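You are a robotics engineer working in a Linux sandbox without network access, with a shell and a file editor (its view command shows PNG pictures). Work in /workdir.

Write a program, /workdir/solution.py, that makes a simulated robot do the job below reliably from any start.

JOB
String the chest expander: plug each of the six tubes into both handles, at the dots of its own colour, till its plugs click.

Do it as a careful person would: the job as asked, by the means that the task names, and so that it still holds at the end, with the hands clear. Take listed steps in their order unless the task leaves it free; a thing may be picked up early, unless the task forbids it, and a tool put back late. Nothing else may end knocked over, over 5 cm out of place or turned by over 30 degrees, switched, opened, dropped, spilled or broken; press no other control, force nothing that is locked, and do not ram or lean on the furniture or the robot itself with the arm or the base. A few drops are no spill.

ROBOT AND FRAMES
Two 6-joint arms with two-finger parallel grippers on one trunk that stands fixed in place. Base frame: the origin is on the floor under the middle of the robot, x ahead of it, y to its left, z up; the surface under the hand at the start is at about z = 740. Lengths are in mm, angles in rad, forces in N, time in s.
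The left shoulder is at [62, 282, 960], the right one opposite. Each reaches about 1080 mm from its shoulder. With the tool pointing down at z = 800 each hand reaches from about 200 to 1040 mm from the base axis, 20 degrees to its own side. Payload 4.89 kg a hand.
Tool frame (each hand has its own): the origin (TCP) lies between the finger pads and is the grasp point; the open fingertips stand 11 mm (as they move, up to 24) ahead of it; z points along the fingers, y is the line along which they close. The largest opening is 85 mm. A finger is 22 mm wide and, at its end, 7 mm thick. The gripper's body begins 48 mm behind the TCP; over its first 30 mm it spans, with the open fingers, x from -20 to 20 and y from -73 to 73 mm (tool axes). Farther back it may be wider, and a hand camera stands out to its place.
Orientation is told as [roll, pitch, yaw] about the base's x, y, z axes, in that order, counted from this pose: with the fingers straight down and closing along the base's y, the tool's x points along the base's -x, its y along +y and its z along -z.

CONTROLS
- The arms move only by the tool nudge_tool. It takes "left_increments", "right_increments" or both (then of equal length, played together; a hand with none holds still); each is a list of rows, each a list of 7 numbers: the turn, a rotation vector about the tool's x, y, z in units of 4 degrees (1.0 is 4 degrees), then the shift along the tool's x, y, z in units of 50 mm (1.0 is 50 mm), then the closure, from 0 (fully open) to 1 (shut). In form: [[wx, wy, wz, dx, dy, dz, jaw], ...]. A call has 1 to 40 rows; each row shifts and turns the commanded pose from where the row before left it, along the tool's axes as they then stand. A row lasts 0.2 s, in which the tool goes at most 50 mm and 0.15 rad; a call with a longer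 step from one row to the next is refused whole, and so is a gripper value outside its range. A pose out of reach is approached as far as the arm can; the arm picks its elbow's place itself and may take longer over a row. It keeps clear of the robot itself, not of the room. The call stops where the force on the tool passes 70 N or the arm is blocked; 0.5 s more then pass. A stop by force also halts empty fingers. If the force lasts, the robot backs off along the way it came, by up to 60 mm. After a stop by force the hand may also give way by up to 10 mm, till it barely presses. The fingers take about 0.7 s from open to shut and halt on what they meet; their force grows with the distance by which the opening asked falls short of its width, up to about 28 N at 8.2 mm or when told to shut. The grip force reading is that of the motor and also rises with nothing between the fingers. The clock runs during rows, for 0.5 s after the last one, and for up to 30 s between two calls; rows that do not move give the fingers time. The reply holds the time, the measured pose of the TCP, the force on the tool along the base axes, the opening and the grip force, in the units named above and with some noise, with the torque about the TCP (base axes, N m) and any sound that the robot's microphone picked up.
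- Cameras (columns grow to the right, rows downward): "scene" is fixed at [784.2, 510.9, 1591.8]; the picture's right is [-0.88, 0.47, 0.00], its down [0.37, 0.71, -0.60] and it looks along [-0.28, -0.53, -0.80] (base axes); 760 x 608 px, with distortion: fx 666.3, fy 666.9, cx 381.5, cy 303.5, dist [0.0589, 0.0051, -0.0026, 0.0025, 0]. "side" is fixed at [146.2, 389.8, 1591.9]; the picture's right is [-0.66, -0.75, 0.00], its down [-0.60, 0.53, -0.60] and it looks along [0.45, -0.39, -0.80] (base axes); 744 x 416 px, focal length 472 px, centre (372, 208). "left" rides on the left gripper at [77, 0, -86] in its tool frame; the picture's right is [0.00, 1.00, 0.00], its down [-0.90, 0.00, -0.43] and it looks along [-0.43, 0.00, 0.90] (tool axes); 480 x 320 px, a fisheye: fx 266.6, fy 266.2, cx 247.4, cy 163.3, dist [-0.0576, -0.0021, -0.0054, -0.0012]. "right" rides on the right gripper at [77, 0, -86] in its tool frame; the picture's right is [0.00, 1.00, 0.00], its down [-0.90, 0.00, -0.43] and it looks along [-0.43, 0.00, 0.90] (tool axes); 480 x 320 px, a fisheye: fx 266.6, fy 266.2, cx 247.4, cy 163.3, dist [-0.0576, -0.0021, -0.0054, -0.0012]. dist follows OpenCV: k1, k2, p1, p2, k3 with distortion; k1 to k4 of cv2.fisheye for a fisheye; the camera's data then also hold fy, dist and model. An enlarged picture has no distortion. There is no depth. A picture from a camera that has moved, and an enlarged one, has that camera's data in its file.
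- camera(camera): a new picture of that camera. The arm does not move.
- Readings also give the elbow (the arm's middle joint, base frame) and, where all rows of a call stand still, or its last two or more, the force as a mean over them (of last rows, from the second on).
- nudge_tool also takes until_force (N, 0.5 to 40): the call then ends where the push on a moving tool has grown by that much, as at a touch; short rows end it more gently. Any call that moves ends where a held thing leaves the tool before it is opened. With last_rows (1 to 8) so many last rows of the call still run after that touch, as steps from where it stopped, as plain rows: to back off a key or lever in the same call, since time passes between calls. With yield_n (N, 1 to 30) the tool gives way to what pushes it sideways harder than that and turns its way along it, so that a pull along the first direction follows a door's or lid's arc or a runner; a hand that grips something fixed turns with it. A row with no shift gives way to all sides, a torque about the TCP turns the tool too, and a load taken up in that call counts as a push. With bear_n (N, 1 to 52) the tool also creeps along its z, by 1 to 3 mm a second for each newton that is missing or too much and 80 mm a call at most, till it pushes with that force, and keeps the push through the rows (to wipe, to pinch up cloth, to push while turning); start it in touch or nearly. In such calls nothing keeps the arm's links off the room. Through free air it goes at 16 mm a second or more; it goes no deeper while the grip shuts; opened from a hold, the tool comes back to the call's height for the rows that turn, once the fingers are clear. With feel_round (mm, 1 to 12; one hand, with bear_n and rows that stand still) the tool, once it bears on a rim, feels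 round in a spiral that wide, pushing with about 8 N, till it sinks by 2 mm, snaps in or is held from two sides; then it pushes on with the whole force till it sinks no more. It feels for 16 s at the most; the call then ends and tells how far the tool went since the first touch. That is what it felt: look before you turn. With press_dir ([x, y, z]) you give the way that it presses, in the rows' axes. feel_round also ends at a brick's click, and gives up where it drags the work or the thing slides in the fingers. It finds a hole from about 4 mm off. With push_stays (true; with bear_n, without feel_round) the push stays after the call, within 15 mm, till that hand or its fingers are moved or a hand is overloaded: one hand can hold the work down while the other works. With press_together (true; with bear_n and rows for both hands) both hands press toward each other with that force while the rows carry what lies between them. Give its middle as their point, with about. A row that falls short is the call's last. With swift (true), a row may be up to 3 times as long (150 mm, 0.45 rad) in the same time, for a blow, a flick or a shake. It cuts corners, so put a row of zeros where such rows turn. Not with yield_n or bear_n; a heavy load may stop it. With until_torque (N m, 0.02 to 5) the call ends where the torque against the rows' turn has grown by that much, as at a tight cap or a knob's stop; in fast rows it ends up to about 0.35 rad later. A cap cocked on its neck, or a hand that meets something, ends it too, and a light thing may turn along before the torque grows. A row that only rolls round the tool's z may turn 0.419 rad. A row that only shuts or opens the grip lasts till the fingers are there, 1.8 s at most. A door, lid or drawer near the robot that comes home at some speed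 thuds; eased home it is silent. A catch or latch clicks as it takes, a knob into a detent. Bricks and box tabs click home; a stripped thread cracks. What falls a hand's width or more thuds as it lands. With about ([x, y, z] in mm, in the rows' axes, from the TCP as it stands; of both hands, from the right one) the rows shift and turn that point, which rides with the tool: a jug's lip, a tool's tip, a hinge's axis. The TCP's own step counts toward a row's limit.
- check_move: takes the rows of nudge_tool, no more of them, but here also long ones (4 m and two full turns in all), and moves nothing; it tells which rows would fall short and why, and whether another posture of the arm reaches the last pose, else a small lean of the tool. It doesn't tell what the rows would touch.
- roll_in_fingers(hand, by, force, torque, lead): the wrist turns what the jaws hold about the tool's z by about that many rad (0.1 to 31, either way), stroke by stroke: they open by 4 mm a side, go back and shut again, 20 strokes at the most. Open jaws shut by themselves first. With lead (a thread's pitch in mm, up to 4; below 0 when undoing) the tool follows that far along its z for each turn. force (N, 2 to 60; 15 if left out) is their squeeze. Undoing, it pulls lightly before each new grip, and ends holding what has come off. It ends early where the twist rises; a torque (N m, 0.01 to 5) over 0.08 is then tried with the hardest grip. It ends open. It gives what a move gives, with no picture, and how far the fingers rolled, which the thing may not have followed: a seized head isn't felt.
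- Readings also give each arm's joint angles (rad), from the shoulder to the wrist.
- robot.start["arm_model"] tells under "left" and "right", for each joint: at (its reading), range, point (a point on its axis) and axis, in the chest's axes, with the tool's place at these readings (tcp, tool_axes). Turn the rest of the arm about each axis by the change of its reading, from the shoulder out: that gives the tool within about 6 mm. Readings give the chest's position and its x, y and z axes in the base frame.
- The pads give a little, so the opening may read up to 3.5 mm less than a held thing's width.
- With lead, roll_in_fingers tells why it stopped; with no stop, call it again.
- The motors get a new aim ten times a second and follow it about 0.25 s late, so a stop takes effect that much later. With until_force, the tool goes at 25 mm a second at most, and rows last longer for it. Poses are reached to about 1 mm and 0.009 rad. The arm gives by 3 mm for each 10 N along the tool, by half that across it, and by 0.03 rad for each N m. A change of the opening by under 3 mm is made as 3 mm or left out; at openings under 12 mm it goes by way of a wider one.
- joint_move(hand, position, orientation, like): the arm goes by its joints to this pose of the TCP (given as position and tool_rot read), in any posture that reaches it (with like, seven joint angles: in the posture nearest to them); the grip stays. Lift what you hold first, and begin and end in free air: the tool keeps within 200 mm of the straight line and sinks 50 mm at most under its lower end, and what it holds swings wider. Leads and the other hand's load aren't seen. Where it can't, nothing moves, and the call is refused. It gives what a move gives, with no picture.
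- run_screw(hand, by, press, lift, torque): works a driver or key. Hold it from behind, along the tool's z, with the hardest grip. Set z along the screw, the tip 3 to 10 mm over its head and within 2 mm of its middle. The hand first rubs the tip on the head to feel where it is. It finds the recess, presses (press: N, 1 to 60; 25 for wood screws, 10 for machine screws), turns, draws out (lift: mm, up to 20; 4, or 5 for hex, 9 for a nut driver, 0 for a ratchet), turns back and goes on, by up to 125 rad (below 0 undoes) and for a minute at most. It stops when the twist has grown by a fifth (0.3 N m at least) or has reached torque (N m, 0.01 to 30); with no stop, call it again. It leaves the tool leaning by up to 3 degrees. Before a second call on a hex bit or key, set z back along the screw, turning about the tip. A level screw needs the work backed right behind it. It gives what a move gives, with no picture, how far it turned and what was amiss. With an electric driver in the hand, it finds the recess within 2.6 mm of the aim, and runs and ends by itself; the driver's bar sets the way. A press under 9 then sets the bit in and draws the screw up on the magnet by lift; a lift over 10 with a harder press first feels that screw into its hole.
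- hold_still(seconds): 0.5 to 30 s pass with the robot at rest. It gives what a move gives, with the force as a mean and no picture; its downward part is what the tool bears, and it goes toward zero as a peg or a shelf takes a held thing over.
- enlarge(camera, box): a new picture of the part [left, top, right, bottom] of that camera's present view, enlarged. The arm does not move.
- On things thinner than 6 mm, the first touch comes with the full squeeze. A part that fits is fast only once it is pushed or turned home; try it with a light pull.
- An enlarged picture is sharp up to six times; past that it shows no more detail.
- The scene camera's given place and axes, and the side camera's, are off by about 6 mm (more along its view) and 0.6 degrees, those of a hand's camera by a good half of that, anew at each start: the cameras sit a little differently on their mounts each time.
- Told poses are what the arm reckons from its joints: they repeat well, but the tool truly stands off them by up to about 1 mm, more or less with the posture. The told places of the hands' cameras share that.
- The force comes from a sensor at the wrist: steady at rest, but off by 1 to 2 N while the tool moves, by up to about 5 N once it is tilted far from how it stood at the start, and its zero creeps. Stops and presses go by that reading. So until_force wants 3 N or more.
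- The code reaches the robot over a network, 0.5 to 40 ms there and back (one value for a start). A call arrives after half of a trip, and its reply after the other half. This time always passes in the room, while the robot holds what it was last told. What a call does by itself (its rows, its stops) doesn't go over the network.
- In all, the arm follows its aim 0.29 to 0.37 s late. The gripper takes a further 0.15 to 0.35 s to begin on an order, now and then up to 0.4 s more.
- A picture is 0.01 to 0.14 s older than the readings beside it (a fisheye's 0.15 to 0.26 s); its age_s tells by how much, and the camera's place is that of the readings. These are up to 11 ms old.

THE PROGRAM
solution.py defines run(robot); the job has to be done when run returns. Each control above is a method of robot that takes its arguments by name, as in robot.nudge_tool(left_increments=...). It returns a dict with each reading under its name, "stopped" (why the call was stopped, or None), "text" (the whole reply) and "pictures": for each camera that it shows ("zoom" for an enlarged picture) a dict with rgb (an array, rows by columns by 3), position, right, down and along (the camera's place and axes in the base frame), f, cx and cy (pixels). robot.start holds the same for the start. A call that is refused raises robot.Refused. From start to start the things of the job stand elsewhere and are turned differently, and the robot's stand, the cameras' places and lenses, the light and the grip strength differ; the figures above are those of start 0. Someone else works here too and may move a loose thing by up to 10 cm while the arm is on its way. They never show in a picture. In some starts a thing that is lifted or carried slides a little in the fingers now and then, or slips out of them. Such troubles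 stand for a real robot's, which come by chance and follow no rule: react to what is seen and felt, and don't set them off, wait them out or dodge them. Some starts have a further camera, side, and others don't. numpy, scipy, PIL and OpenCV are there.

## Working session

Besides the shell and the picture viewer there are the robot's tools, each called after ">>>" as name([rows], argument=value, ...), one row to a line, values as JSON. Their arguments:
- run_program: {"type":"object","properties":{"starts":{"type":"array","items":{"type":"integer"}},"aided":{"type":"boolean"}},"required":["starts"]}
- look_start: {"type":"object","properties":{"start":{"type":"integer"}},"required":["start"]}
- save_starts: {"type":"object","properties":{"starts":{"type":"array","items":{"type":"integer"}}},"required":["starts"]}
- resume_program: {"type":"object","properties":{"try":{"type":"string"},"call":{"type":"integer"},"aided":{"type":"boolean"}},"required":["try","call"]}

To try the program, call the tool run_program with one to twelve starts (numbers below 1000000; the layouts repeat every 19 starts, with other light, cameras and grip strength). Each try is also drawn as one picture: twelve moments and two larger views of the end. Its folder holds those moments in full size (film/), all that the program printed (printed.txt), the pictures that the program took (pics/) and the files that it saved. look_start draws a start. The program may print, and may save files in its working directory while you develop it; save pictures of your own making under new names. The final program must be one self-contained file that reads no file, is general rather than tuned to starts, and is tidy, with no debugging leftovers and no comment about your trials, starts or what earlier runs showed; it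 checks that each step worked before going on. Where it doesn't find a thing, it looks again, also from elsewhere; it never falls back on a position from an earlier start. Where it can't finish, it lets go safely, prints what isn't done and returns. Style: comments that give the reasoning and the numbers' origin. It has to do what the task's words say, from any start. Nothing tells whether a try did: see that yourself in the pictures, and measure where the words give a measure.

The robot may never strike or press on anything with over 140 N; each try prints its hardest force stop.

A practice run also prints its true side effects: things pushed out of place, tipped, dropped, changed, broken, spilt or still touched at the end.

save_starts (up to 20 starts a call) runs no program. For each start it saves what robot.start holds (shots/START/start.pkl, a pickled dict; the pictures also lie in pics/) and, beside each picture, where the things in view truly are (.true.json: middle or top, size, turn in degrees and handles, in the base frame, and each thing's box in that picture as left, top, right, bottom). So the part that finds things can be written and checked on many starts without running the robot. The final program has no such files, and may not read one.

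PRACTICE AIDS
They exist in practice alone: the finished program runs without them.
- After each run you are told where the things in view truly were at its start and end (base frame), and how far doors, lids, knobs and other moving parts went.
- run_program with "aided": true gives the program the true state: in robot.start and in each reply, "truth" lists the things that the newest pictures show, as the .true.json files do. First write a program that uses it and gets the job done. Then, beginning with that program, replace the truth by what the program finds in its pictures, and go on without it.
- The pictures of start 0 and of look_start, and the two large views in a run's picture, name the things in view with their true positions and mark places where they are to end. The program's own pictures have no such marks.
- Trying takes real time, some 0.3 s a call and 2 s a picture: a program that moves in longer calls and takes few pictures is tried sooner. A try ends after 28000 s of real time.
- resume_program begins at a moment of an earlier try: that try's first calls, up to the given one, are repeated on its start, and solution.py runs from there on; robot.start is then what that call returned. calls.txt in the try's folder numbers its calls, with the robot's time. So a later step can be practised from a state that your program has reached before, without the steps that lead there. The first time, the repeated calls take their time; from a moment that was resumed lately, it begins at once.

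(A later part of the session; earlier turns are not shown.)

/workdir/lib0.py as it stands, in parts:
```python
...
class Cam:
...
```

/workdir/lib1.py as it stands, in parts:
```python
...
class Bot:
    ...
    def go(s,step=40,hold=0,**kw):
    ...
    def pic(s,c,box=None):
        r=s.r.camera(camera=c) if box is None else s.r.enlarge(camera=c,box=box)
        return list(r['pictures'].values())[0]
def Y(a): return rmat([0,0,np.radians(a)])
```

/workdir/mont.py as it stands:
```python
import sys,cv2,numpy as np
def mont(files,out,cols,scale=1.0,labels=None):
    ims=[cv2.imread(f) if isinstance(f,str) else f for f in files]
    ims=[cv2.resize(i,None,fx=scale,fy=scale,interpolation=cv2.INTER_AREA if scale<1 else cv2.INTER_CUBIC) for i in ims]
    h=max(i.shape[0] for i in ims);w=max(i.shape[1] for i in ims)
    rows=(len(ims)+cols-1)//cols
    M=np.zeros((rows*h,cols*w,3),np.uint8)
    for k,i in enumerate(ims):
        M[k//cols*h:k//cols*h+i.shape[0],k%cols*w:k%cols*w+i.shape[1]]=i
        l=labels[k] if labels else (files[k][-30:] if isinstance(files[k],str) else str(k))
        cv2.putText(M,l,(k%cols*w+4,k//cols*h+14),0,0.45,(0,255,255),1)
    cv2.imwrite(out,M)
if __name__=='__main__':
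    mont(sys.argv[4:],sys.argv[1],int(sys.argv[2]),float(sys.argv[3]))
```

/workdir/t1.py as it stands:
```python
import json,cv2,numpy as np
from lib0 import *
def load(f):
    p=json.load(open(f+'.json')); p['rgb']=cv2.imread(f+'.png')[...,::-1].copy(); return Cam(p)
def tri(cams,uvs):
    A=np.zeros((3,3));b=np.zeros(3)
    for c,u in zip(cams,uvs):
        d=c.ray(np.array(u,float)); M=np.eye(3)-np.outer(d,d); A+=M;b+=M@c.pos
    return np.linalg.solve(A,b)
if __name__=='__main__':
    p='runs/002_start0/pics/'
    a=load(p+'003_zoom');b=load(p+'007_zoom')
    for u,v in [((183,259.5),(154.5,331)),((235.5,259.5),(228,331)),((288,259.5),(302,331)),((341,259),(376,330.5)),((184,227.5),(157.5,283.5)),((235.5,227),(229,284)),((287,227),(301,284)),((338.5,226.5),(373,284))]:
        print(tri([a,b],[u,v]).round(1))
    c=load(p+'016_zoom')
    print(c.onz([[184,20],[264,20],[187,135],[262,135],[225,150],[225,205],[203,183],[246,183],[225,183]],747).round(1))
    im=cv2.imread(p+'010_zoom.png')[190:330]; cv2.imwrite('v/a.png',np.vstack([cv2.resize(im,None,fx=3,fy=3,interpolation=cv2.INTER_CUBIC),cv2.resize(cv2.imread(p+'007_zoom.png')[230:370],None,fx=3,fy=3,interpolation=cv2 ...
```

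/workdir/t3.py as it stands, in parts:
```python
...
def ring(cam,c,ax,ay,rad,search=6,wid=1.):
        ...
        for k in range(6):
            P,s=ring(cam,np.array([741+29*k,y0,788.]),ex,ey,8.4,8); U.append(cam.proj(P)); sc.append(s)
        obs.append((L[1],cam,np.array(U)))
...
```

```bash
cd /workdir; cat > t4.py <<'E'
exec(open('t3.py').read().split("for hand,y0")[0])
np.set_printoptions(suppress=True,linewidth=200)
for hand,y0 in (('left',119),('right',-267)):
    for L in log:
        if L[0]!=hand: continue
        cam=Cam(L[3]); o=[ring(cam,np.array([741+29*k,y0,788.]),ex,ey,8.5,12) for k in range(6)]
        print(hand,np.round([a[0][:2] for a in o],1).ravel(),np.round([a[1] for a in o],2))
E
python3 t4.py
```

```text
left [740.7 119.5 769.7 119.6 798.7 119.7 827.6 119.9 856.5 120.  885.4 120.1] [0.63 0.68 0.66 0.68 0.68 0.68]
left [741.5 116.8 770.2 117.  798.8 117.1 827.4 117.2 856.  117.3 884.6 117.4] [0.63 0.66 0.66 0.68 0.67 0.67]
left [735.2 122.1 764.2 122.2 793.1 122.4 822.  122.6 850.9 122.7 879.6 122.9] [0.65 0.67 0.66 0.68 0.68 0.68]
left [735.2 127.8 764.2 128.  793.1 128.3 822.  128.5 850.9 128.7 879.8 128.9] [0.66 0.67 0.66 0.67 0.67 0.68]
left [740.4 121.  769.6 121.1 798.8 121.3 827.9 121.4 856.9 121.5 886.  121.6] [0.62 0.66 0.66 0.67 0.66 0.68]
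left [746.  122.3 774.9 122.4 803.9 122.6 832.8 122.8 861.7 122.9 890.6 123.1] [0.64 0.68 0.68 0.68 0.67 0.67]
left [739.7 119.  768.7 119.2 797.7 119.3 826.7 119.5 855.6 119.6 884.5 119.8] [0.61 0.66 0.65 0.66 0.67 0.68]
right [ 738.3 -259.9  766.4 -259.8  794.5 -259.6  822.5 -259.4  850.5 -259.2  878.4 -259.1] [0.65 0.64 0.63 0.62 0.61 0.59]
right [ 738.9 -257.2  766.8 -257.   794.6 -256.8  822.3 -256.5  850.  -256.3  877.5 -256.1] [0.59 0.57 0.56 0.53 0.53 0.5 ]
right [ 736.  -263.7  764.1 -263.6  792.1 -263.5  820.  -263.4  848.  -263.3  875.9 -263.2] [0.65 0.63 0.62 0.61 0.6  0.59]
right [ 738.3 -267.6  766.4 -267.5  794.4 -267.5  822.5 -267.4  850.5 -267.3  878.6 -267.2] [0.64 0.61 0.61 0.61 0.61 0.61]
right [ 737.9 -262.4  766.1 -262.2  794.4 -262.1  822.6 -261.9  850.7 -261.8  878.9 -261.6] [0.68 0.66 0.65 0.64 0.63 0.63]
right [ 742.7 -260.1  770.9 -260.   799.  -259.9  827.1 -259.8  855.2 -259.6  883.2 -259.5] [0.64 0.64 0.63 0.62 0.63 0.6 ]
right [ 737.2 -260.   765.6 -259.9  794.  -259.8  822.3 -259.6  850.7 -259.5  879.  -259.4] [0.64 0.66 0.66 0.65 0.65 0.65]
```

```bash
cd /workdir; sed -i 's/ex,ey,8.4,8)/ex,ey,8.5,12)/; s/^log=/np.set_printoptions(suppress=True,linewidth=200);log=/' t3.py; python3 t3.py
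```

```text
left [0.27 0.32 0.33 0.31 0.32 0.29] [np.float32(0.24), np.float32(0.29), np.float32(0.32), np.float32(0.33), np.float32(0.31)]
cam [812.922 125.674 783.052   0.002  29.091  -5.12    1.81    4.157] [ 0.27  0.35 -0.12] rms 0.111
tool [812.258 124.616 782.821   0.006  29.041  -4.961   1.633   4.034] [0.4  0.31 0.09] rms 0.115
left [0.61 0.66 0.65 0.66 0.67 0.68] [np.float32(0.35), np.float32(0.53), np.float32(0.63), np.float32(0.65), np.float32(0.55)]
cam [812.939 125.7   783.008   0.001  29.123  -5.061   1.91    4.051] [ 0.15  0.49 -0.17] rms 0.116
    11 [-2.14 -1.25 -0.34  0.64  1.55  2.52] -18.65 0.45
    12 [-1.16 -0.68 -0.17  0.43  0.92  1.51] -16.0 0.39
    13 [-0.14 -0.11  0.01  0.26  0.32  0.47] -13.36 0.32
    14 [ 1.16  0.09 -0.13  0.35  0.03 -0.86] -10.71 0.26
    11 [-1.7  -1.08 -0.41  0.29  0.97  1.7 ] -16.05 0.53
    12 [-1.02 -0.7  -0.27  0.17  0.55  1.03] -14.6 0.45
    13 [-0.21 -0.28 -0.11  0.1   0.1   0.34] -13.17 0.38
    14 [ 0.68  0.38  0.32  0.21 -0.57  0.01] -11.74 0.31
    11 [-1.5  -0.96 -0.27  0.25  0.82  1.41] -18.3 0.34
    12 [-0.89 -0.6  -0.12  0.11  0.43  0.8 ] -15.84 0.32
    13 [-0.26 -0.24  0.01 -0.02  0.05  0.18] -13.39 0.29
    14 [ 0.35  0.13  0.17 -0.15 -0.35 -0.42] -10.94 0.26
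tool [812.279 124.639 782.776   0.005  29.072  -4.909   1.731   3.93 ] [0.29 0.45 0.05] rms 0.115
right [0.27 0.33 0.3  0.31 0.3  0.34] [np.float32(0.3), np.float32(0.32), np.float32(0.3), np.float32(0.28), np.float32(0.24)]
cam [ 810.637 -263.438  779.941   -0.004   29.029   -1.271    1.65     1.678] [ 0.05 -0.27 -0.5 ] rms 0.075
tool [ 811.353 -262.997  782.542    0.005   28.988   -1.101    1.526    1.089] [ 0.21 -0.35 -0.06] rms 0.092
right [0.64 0.66 0.66 0.65 0.65 0.65] [np.float32(0.52), np.float32(0.66), np.float32(0.69), np.float32(0.61), np.float32(0.42)]
cam [ 810.642 -263.449  779.75    -0.004   29.031   -1.257    1.565    1.825] [-0.05 -0.19 -0.53] rms 0.075
    11 [-2.77 -1.73 -0.66  0.42  1.53  2.68] -19.79 0.46
    12 [-1.68 -1.05 -0.42  0.25  0.92  1.63] -16.87 0.4
    13 [-0.59 -0.47 -0.2   0.05  0.29  0.62] -13.94 0.33
    14 [ 0.15 -0.08 -0.31 -0.43 -0.61 -0.09] -10.95 0.26
    11 [-1.81 -1.22 -0.56  0.13  0.79  1.55] -16.04 0.53
    12 [-1.13 -0.78 -0.39  0.01  0.38  0.89] -14.51 0.45
    13 [-0.6  -0.55 -0.36 -0.17 -0.18  0.09] -12.99 0.37
    14 [ 0.83 -0.33 -0.51 -0.65 -0.77 -0.82] -11.52 0.32
    11 [-1.8  -1.07 -0.46  0.14  0.83  1.44] -18.6 0.36
    12 [-1.1  -0.65 -0.3   0.02  0.47  0.79] -15.98 0.33
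    13 [-0.4  -0.23 -0.15 -0.11  0.09  0.18] -13.35 0.3
    14 [ 0.3   0.12 -0.04 -0.32 -0.32 -0.44] -10.72 0.27
tool [ 811.351 -263.008  782.349    0.005   28.991   -1.084    1.426    1.224] [ 0.1  -0.27 -0.06] rms 0.089
```

```bash
cd /workdir; cat > ex3.py <<'E'
def run(robot):
    b=Bot(robot)
    def show(tag):
        r=b.last
        print(tag,r['t'],r['stopped'],*[(h,r[h+'_position'],r[h+'_force'],r[h+'_torque'],r[h+'_gripper_width'],r[h+'_grip_force']) for h in ('left','right')],{k:v for k,v in r.items() if not k.startswith(('left_','right_','chest','t','pictures','stopped','left j','right j'))},sep='\n   ')
    J=lambda w:1-w/85
    b.go(left=([380,200,800],Y(98),J(14)),right=([400,-200,800],Y(-82),J(26)),hold=3)
    b.go(left=([380,200,772],Y(98)),right=([400,-200,772],Y(-82)),hold=1)
    b.go(left=([380,200,750],Y(98)),step=1,until_force=4); show('touchL'); print(b.last['text'])
    b.go(right=([400,-200,750],Y(-82)),step=1,until_force=4); show('touchR')
    b.go(left=([380,200,800],Y(98),J(26)),right=([400,-200,800],Y(-82),J(26)),hold=1)
    u=np.array([np.cos(np.radians(98)),np.sin(np.radians(98)),0])
    L=np.array([457,177,0])-8.5*u; R=np.array([504,-173,0])+8.5*u; z=np.array([0,0,1.])
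    b.go(left=(L+800*z,Y(98)),right=(R+800*z,Y(-82)),hold=1)
    b.go(left=(L+765.5*z,Y(98)),right=(R+765.5*z,Y(-82)),hold=1,step=10); show('down')
    b.pic('left',[180,150,320,290]);b.pic('right',[180,150,320,290])
    b.go(left=(L+765.5*z,Y(98),1),right=(R+765.5*z,Y(-82),1),hold=5); show('grip')
    b.pic('left',[180,150,320,290]);b.pic('right',[180,150,320,290])
    b.go(left=(L+830*z,Y(98),1),right=(R+830*z,Y(-82),1),hold=2,step=20); show('lift')
    b.pic('left',[180,150,320,290]);b.pic('right',[180,150,320,290]); b.pic('scene')
    SL=np.array([812.3-43.5,111.6-.2,769.3]); SR=np.array([811.35-43.5,-250-.2,769.3])
    y=np.array([0,1.,0])
    b.go(left=(SL-35*y+60*z,Y(90.3)),right=(SR+35*y+60*z,Y(-89.7)),hold=2,step=25); show('over')
    b.pic('scene'); b.pic('left')
    b.go(left=(SL-35*y+18.5*z,Y(90.3)),right=(SR+35*y+18.5*z,Y(-89.7)),hold=2,step=15); show('front')
    b.pic('left',[180,150,320,290]);b.pic('right',[180,150,320,290]); b.pic('scene'); b.pic('side'); b.pic('left')
E
cat lib0.py lib1.py ex3.py > solution.py
```

```text
(no output)
```

>>> run_program(starts=[0])

```text
start 0: the program ran to its end; ended at 24 s after 25 calls; force stops 0; side effects: red tube a is still touched; red tube b is still touched; picture: runs/004_start0/film.png
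truly, at the start (base frame, mm): yellow tube middle [605.0, 48.0, 745.0]; yellow plug middle [575.0, 222.0, 747.0], turned -171.0 degrees; yellow plug middle [632.0, -126.0, 747.0], turned 7.0 degrees; red tube middle [480.0, 2.0, 745.0]; red plug middle [457.0, 177.0, 747.0], turned -172.0 degrees; red plug middle [504.0, -173.0, 747.0], turned 8.0 degrees; green tube middle [713.0, -49.0, 749.0]; green plug middle [692.0, 125.0, 747.0], turned -177.0 degrees; green plug middle [766.0, -216.0, 747.0], turned 13.0 degrees; blue tube middle [560.0, -48.0, 745.0]; blue plug middle [559.0, 129.0, 747.0], turned 0.0 degrees; blue plug middle [559.0, -225.0, 747.0], turned -180.0 degrees; purple tube middle [690.0, -157.0, 745.0]; purple plug middle [744.0, 11.0, 747.0], turned 166.0 degrees; purple plug middle [638.0, -326.0, 747.0], turned -14.0 degrees; black tube middle [639.0, -1.0, 754.0]
truly, at the end (base frame, mm): yellow tube middle [605.0, 48.0, 745.0]; yellow plug middle [575.0, 222.0, 747.0], turned -171.0 degrees; yellow plug middle [631.0, -127.0, 747.0], turned 6.0 degrees; red tube middle [734.0, -69.0, 763.0]; red plug middle [768.0, 85.0, 769.0], turned 175.0 degrees; red plug middle [769.0, -223.0, 769.0], turned 7.0 degrees; green tube middle [708.0, -49.0, 748.0]; green plug middle [692.0, 125.0, 747.0], turned -177.0 degrees; green plug middle [760.0, -215.0, 747.0], turned 13.0 degrees; blue tube middle [560.0, -48.0, 745.0]; blue plug middle [559.0, 129.0, 747.0], turned 0.0 degrees; blue plug middle [559.0, -225.0, 747.0], turned -180.0 degrees; purple tube middle [681.0, -160.0, 745.0]; purple plug middle [736.0, 7.0, 747.0], turned -24.0 degrees; purple plug middle [636.0, -331.0, 747.0], turned -15.0 degrees; black tube middle [639.0, -1.0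, 754.0]
ow's line, as far along as the tool got
   ('left', [379.8, 199.6, 764.4], [-0.1, -0.3, -0.6], [0.03, 0.0, 0.03], 13.7, 0.0)
   ('right', [399.9, -199.5, 772.1], [-0.2, 0.0, 0.1], [-0.01, -0.04, 0.01], 25.9, 0.1)
   {}
t: 7.7
left_position: [379.8, 199.6, 764.4]
left_tool_rot: [0.005, 0.0, 1.712]
left_force: [-0.1, -0.3, -0.6]
left_torque: [0.03, 0.0, 0.03]
left_gripper_width: 13.7
left_grip_force: 0.0
left_joint angles: [0.25, 0.276, 0.0, 2.473, 2.744, 1.569, 1.962]
left_elbow: [169.9, 385.1, 1368.9]
right_position: [399.9, -199.5, 772.1]
right_tool_rot: [0.003, -0.007, -1.426]
right_force: [-0.2, 0.0, 0.1]
right_torque: [-0.01, -0.04, 0.01]
right_gripper_width: 25.9
right_grip_force: 0.1
right_joint angles: [0.243, 0.278, 0.0, 2.428, 2.707, 1.578, 1.669]
right_elbow: [171.1, -385.0, 1368.9]
left joints allow a turn about the tool's z of: [4.887, -1.047]
chest position: [-0.3, 0.2, 960.0]
chest axes: [[1.0, 0.0, 0.0], [0.0, 1.0, 0.0], [0.0, 0.0, 1.0]]
stopped in row 10 (left hand): the force on the tool changed by as much as was asked; the commanded pose now lies on the row's line, as far along as the tool got
touchR
   10.5
   stopped in row 12 (right hand): the force on the tool changed by as much as was asked; the commanded pose now lies on the row's line, as far along as the tool got
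   ('left', [379.8, 199.6, 764.5], [0.1, -0.1, -0.7], [0.02, 0.01, 0.03], 13.7, 0.0)
   ('right', [400.1, -199.7, 763.6], [-0.3, 0.2, 0.1], [-0.02, -0.02, 0.01], 25.9, 0.2)
   {}
down
   14.6
   None
   ('left', [457.9, 168.3, 766.0], [-0.3, 0.0, -0.1], [0.01, -0.04, 0.01], 25.6, 0.0)
   ('right', [503.1, -164.2, 765.5], [0.2, 0.2, -0.2], [-0.03, 0.04, 0.0], 25.9, 0.1)
   {}
grip
   16.5
   None
   ('left', [457.9, 168.4, 765.3], [-0.4, -0.3, 1.1], [0.05, 0.0, 0.02], 14.0, 28.0)
   ('right', [502.9, -165.1, 765.5], [0.1, 0.2, 0.0], [-0.03, 0.02, 0.01], 14.0, 27.2)
   {}
lift
   18.3
   None
   ('left', [458.9, 168.7, 830.1], [-0.3, -0.7, -0.9], [0.07, -0.04, -0.01], 14.0, 27.8)
   ('right', [502.1, -164.3, 829.8], [0.0, 0.0, -0.1], [0.0, 0.0, -0.02], 14.0, 27.8)
   {}
over
   22.0
   None
   ('left', [769.3, 77.3, 829.7], [-0.1, 0.2, -1.0], [0.05, -0.03, -0.01], 14.0, 27.7)
   ('right', [768.0, -215.8, 828.3], [-0.2, -0.2, -0.5], [-0.08, -0.03, 0.01], 14.0, 28.0)
   {}
front
   23.7
   None
   ('left', [769.2, 76.4, 787.6], [-0.1, 0.4, -0.7], [0.03, -0.01, -0.01], 14.0, 27.9)
   ('right', [768.5, -215.4, 787.8], [-0.2, -0.6, -0.1], [-0.01, -0.04, 0.02], 14.0, 27.6)
   {}
```

```bash
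cd /workdir; p=runs/004_start0/pics; python3 mont.py v/a.png 4 0.9 $p/*zoom.png; python3 mont.py v/b.png 3 0.85 $(ls $p/*{scene,side,left}.png | grep -v 000_); tail -4 runs/004_start0/calls.txt
```

```text
22 23.7 s enlarge
23 23.7 s camera
24 23.7 s camera
25 23.7 s camera
```

View /workdir/v/a.png

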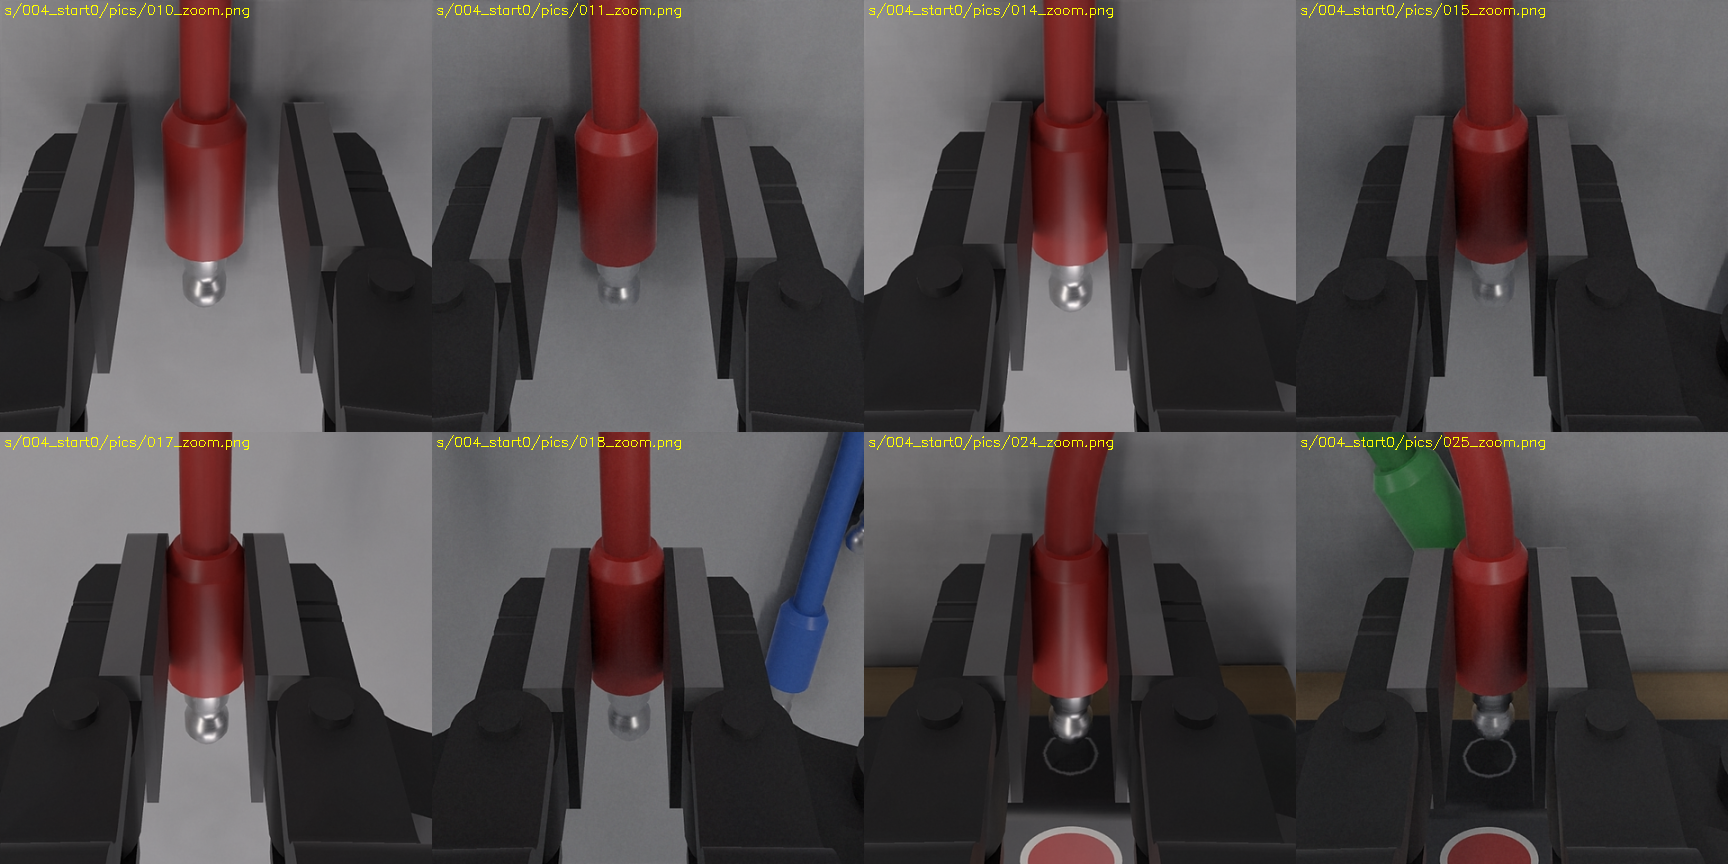

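View /workdir/v/b.png

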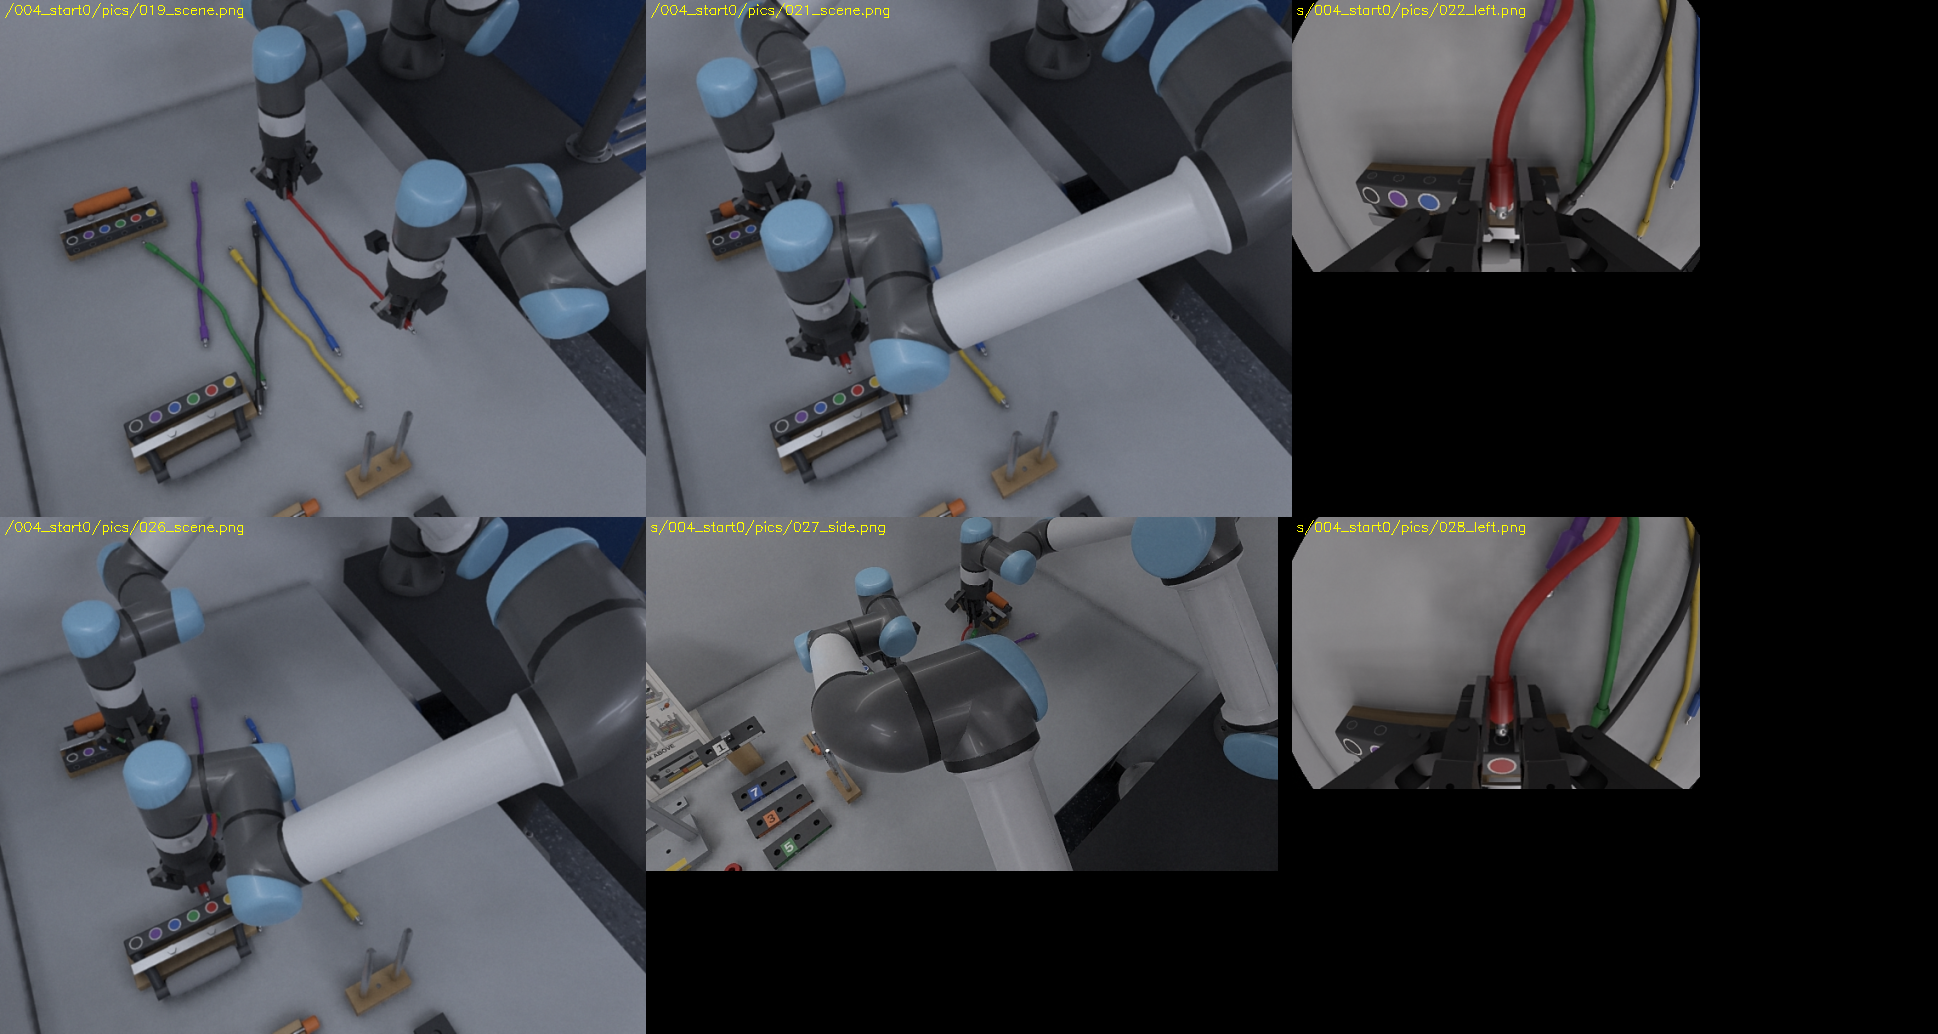

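```bash
cd /workdir; cat > ex4.py <<'E'
def run(robot):
    b=Bot.__new__(Bot); b.r=robot; b.jaw={'left':1.,'right':1.}
    b.last=robot.hold_still(seconds=0.5)
    SL=np.array([812.3-43.5,111.6-.2,769.3]); SR=np.array([811.35-43.5,-250-.2,769.3])
    y=np.array([0,1.,0]); z=np.array([0,0,1.])
    for h,S,sg,yaw in (('left',SL,1,90.3),('right',SR,-1,-89.7)):
        for d in (31,29,27,25,23,21,19,17,15,13,11,9):
            r=b.go(**{h:(S-sg*d*y+18.5*z,Y(yaw))},hold=2)
            ex=[l for l in r['text'].split('\n') if not l.startswith(('left','right','chest','t:'))]
            print(h,d,np.round(np.array(r[h+'_position'])-S,1),r[h+'_tool_rot'],r[h+'_force'],r[h+'_torque'],r[h+'_gripper_width'],ex,[k for k in r if not k.startswith(('left','right','chest'))] if ex else '')
            if d in (25,19,15,9): b.pic(h,[180,150,320,290])
E
cat lib0.py lib1.py ex4.py > solution.py
```

```text
(no output)
```

>>> resume_program(try="004_start0", call=20)

```text
start 0: the program ran to its end; ended at 54 s after 33 calls; force stops 0; side effects: red tube a is still touched; red tube b is still touched; picture: runs/005_start0/film.png
truly, at the start (base frame, mm): yellow tube middle [605.0, 48.0, 745.0]; yellow plug middle [575.0, 222.0, 747.0], turned -171.0 degrees; yellow plug middle [632.0, -126.0, 747.0], turned 7.0 degrees; red tube middle [480.0, 2.0, 745.0]; red plug middle [457.0, 177.0, 747.0], turned -172.0 degrees; red plug middle [504.0, -173.0, 747.0], turned 8.0 degrees; green tube middle [713.0, -49.0, 749.0]; green plug middle [692.0, 125.0, 747.0], turned -177.0 degrees; green plug middle [766.0, -216.0, 747.0], turned 13.0 degrees; blue tube middle [560.0, -48.0, 745.0]; blue plug middle [559.0, 129.0, 747.0], turned 0.0 degrees; blue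 plug middle [559.0, -225.0, 747.0], turned -180.0 degrees; purple tube middle [690.0, -157.0, 745.0]; purple plug middle [744.0, 11.0, 747.0], turned 166.0 degrees; purple plug middle [638.0, -326.0, 747.0], turned -14.0 degrees; black tube middle [639.0, -1.0, 754.0]
truly, at the end (base frame, mm): yellow tube middle [605.0, 48.0, 745.0]; yellow plug middle [575.0, 222.0, 747.0], turned -171.0 degrees; yellow plug middle [631.0, -127.0, 747.0], turned 6.0 degrees; red tube middle [766.0, -70.0, 758.0]; red plug middle [768.0, 104.0, 770.0], turned 176.0 degrees; red plug middle [768.0, -244.0, 770.0], turned 6.0 degrees; green tube middle [709.0, -49.0, 749.0]; green plug middle [692.0, 125.0, 747.0], turned -177.0 degrees; green plug middle [760.0, -216.0, 747.0], turned 16.0 degrees; blue tube middle [560.0, -48.0, 745.0]; blue plug middle [559.0, 129.0, 747.0], turned 0.0 degrees; blue plug middle [559.0, -225.0, 747.0], turned -180.0 degrees; purple tube middle [682.0, -160.0, 745.0]; purple plug middle [739.0, 7.0, 747.0], turned 158.0 degrees; purple plug middle [639.0, -331.0, 747.0], turned -14.0 degrees; black tube middle [639.0, -1.0, 754.0]
left 31 [ -0.2 -31.3  18.4] [-0.003, 0.002, 1.58] [-0.4, 0.3, -0.8] [0.03, -0.06, -0.01] 14.0 [] 
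left 29 [ -0.3 -28.9  18.3] [-0.003, 0.002, 1.58] [-0.7, 0.1, -0.7] [0.05, -0.11, -0.01] 14.0 [] 
left 27 [  0.  -27.1  18.7] [0.005, -0.004, 1.571] [-0.6, -2.3, -0.3] [0.08, 0.03, 0.01] 14.0 [] 
left 25 [  0.4 -26.   19.1] [-0.003, 0.005, 1.578] [0.5, -3.9, -1.1] [-0.02, -0.07, -0.04] 14.0 [] 
left 23 [  0.2 -22.9  18.8] [-0.002, -0.005, 1.576] [0.3, -4.2, 0.7] [0.07, -0.05, -0.01] 14.0 [] 
left 21 [ -0.1 -21.6  19.3] [-0.002, 0.005, 1.574] [1.1, -5.2, 1.7] [0.08, -0.1, -0.05] 14.0 [] 
left 19 [  0.1 -21.   19.1] [0.0, 0.0, 1.573] [0.3, -9.5, 2.7] [0.0, -0.03, -0.03] 14.0 [] 
left 17 [  0.1 -19.9  19.2] [0.002, 0.005, 1.576] [2.3, -15.1, 3.2] [-0.1, -0.08, -0.06] 14.0 [] 
left 15 [  0.1 -15.   19. ] [0.0, 0.003, 1.574] [2.4, -18.6, 5.4] [-0.04, -0.07, -0.02] 14.0 ['heard: snap'] ['stopped', 'text', 't', 'heard', 'pictures']
left 13 [  0.  -14.9  18.9] [-0.002, 0.007, 1.572] [4.6, -22.4, 4.7] [-0.09, -0.1, -0.02] 14.0 [] 
left 11 [  0.  -13.1  18.7] [-0.004, 0.009, 1.574] [4.8, -27.8, 4.0] [-0.39, -0.08, -0.08] 14.0 [] 
left 9 [  0.2 -10.8  18.3] [-0.003, 0.0, 1.573] [5.9, -32.9, 2.4] [-0.45, -0.14, -0.15] 14.0 [] 
right 31 [-0.2 31.8 18.9] [0.004, -0.004, -1.56] [0.6, -0.3, -0.2] [-0.03, 0.08, 0.01] 14.0 [] 
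right 29 [ 0.1 28.3 18.3] [-0.002, 0.002, -1.567] [0.2, -0.4, -0.7] [-0.02, 0.03, 0.01] 14.0 [] 
right 27 [ 0.  27.7 18.2] [-0.002, 0.002, -1.567] [0.2, -0.2, -0.3] [-0.05, 0.04, 0.01] 14.0 [] 
right 25 [-0.1 25.3 18.7] [0.005, -0.002, -1.567] [-0.3, 1.7, -0.6] [0.02, 0.04, -0.01] 14.0 [] 
right 23 [-0.1 24.  19. ] [-0.002, 0.007, -1.567] [-0.7, 4.6, 0.9] [0.11, -0.01, -0.02] 14.0 [] 
right 21 [-0.2 20.9 19.1] [0.004, 0.0, -1.566] [-0.5, 5.5, 2.2] [0.01, -0.02, 0.0] 14.0 [] 
right 19 [-0.1 20.1 19. ] [0.0, -0.004, -1.557] [-1.1, 7.8, 2.0] [0.03, -0.01, -0.01] 14.0 [] 
right 17 [-0.1 19.2 19. ] [0.002, 0.005, -1.566] [-0.9, 11.8, 4.1] [0.09, -0.02, -0.02] 14.0 [] 
right 15 [ 0.1 17.6 19.1] [-0.003, 0.005, -1.571] [0.0, 18.5, 3.1] [0.32, 0.06, -0.01] 14.0 [] 
right 13 [-0.1 13.4 18.8] [-0.002, 0.002, -1.56] [-1.4, 20.9, 6.1] [0.22, 0.05, -0.08] 14.0 ['heard: snap'] ['stopped', 'text', 't', 'heard', 'pictures']
right 11 [-0.1 13.2 18.8] [0.0, 0.005, -1.566] [-0.1, 26.4, 5.7] [0.38, 0.05, -0.06] 14.0 [] 
right 9 [-0.1 11.2 18.7] [0.0, 0.008, -1.567] [-1.4, 30.2, 3.9] [0.43, -0.02, -0.12] 14.0 []
```

```bash
cd /workdir; ls runs; p=runs/005_start0/pics; python3 mont.py v/a.png 4 0.8 $p/*zoom.png; cat runs/005_start0/calls.txt | tail -5
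```

```text
002_start0
003_start0
004_start0
005_start0
49 50.7 s enlarge
50 51.9 s nudge_tool
51 53.2 s nudge_tool
52 54.4 s nudge_tool
53 54.4 s enlarge
```

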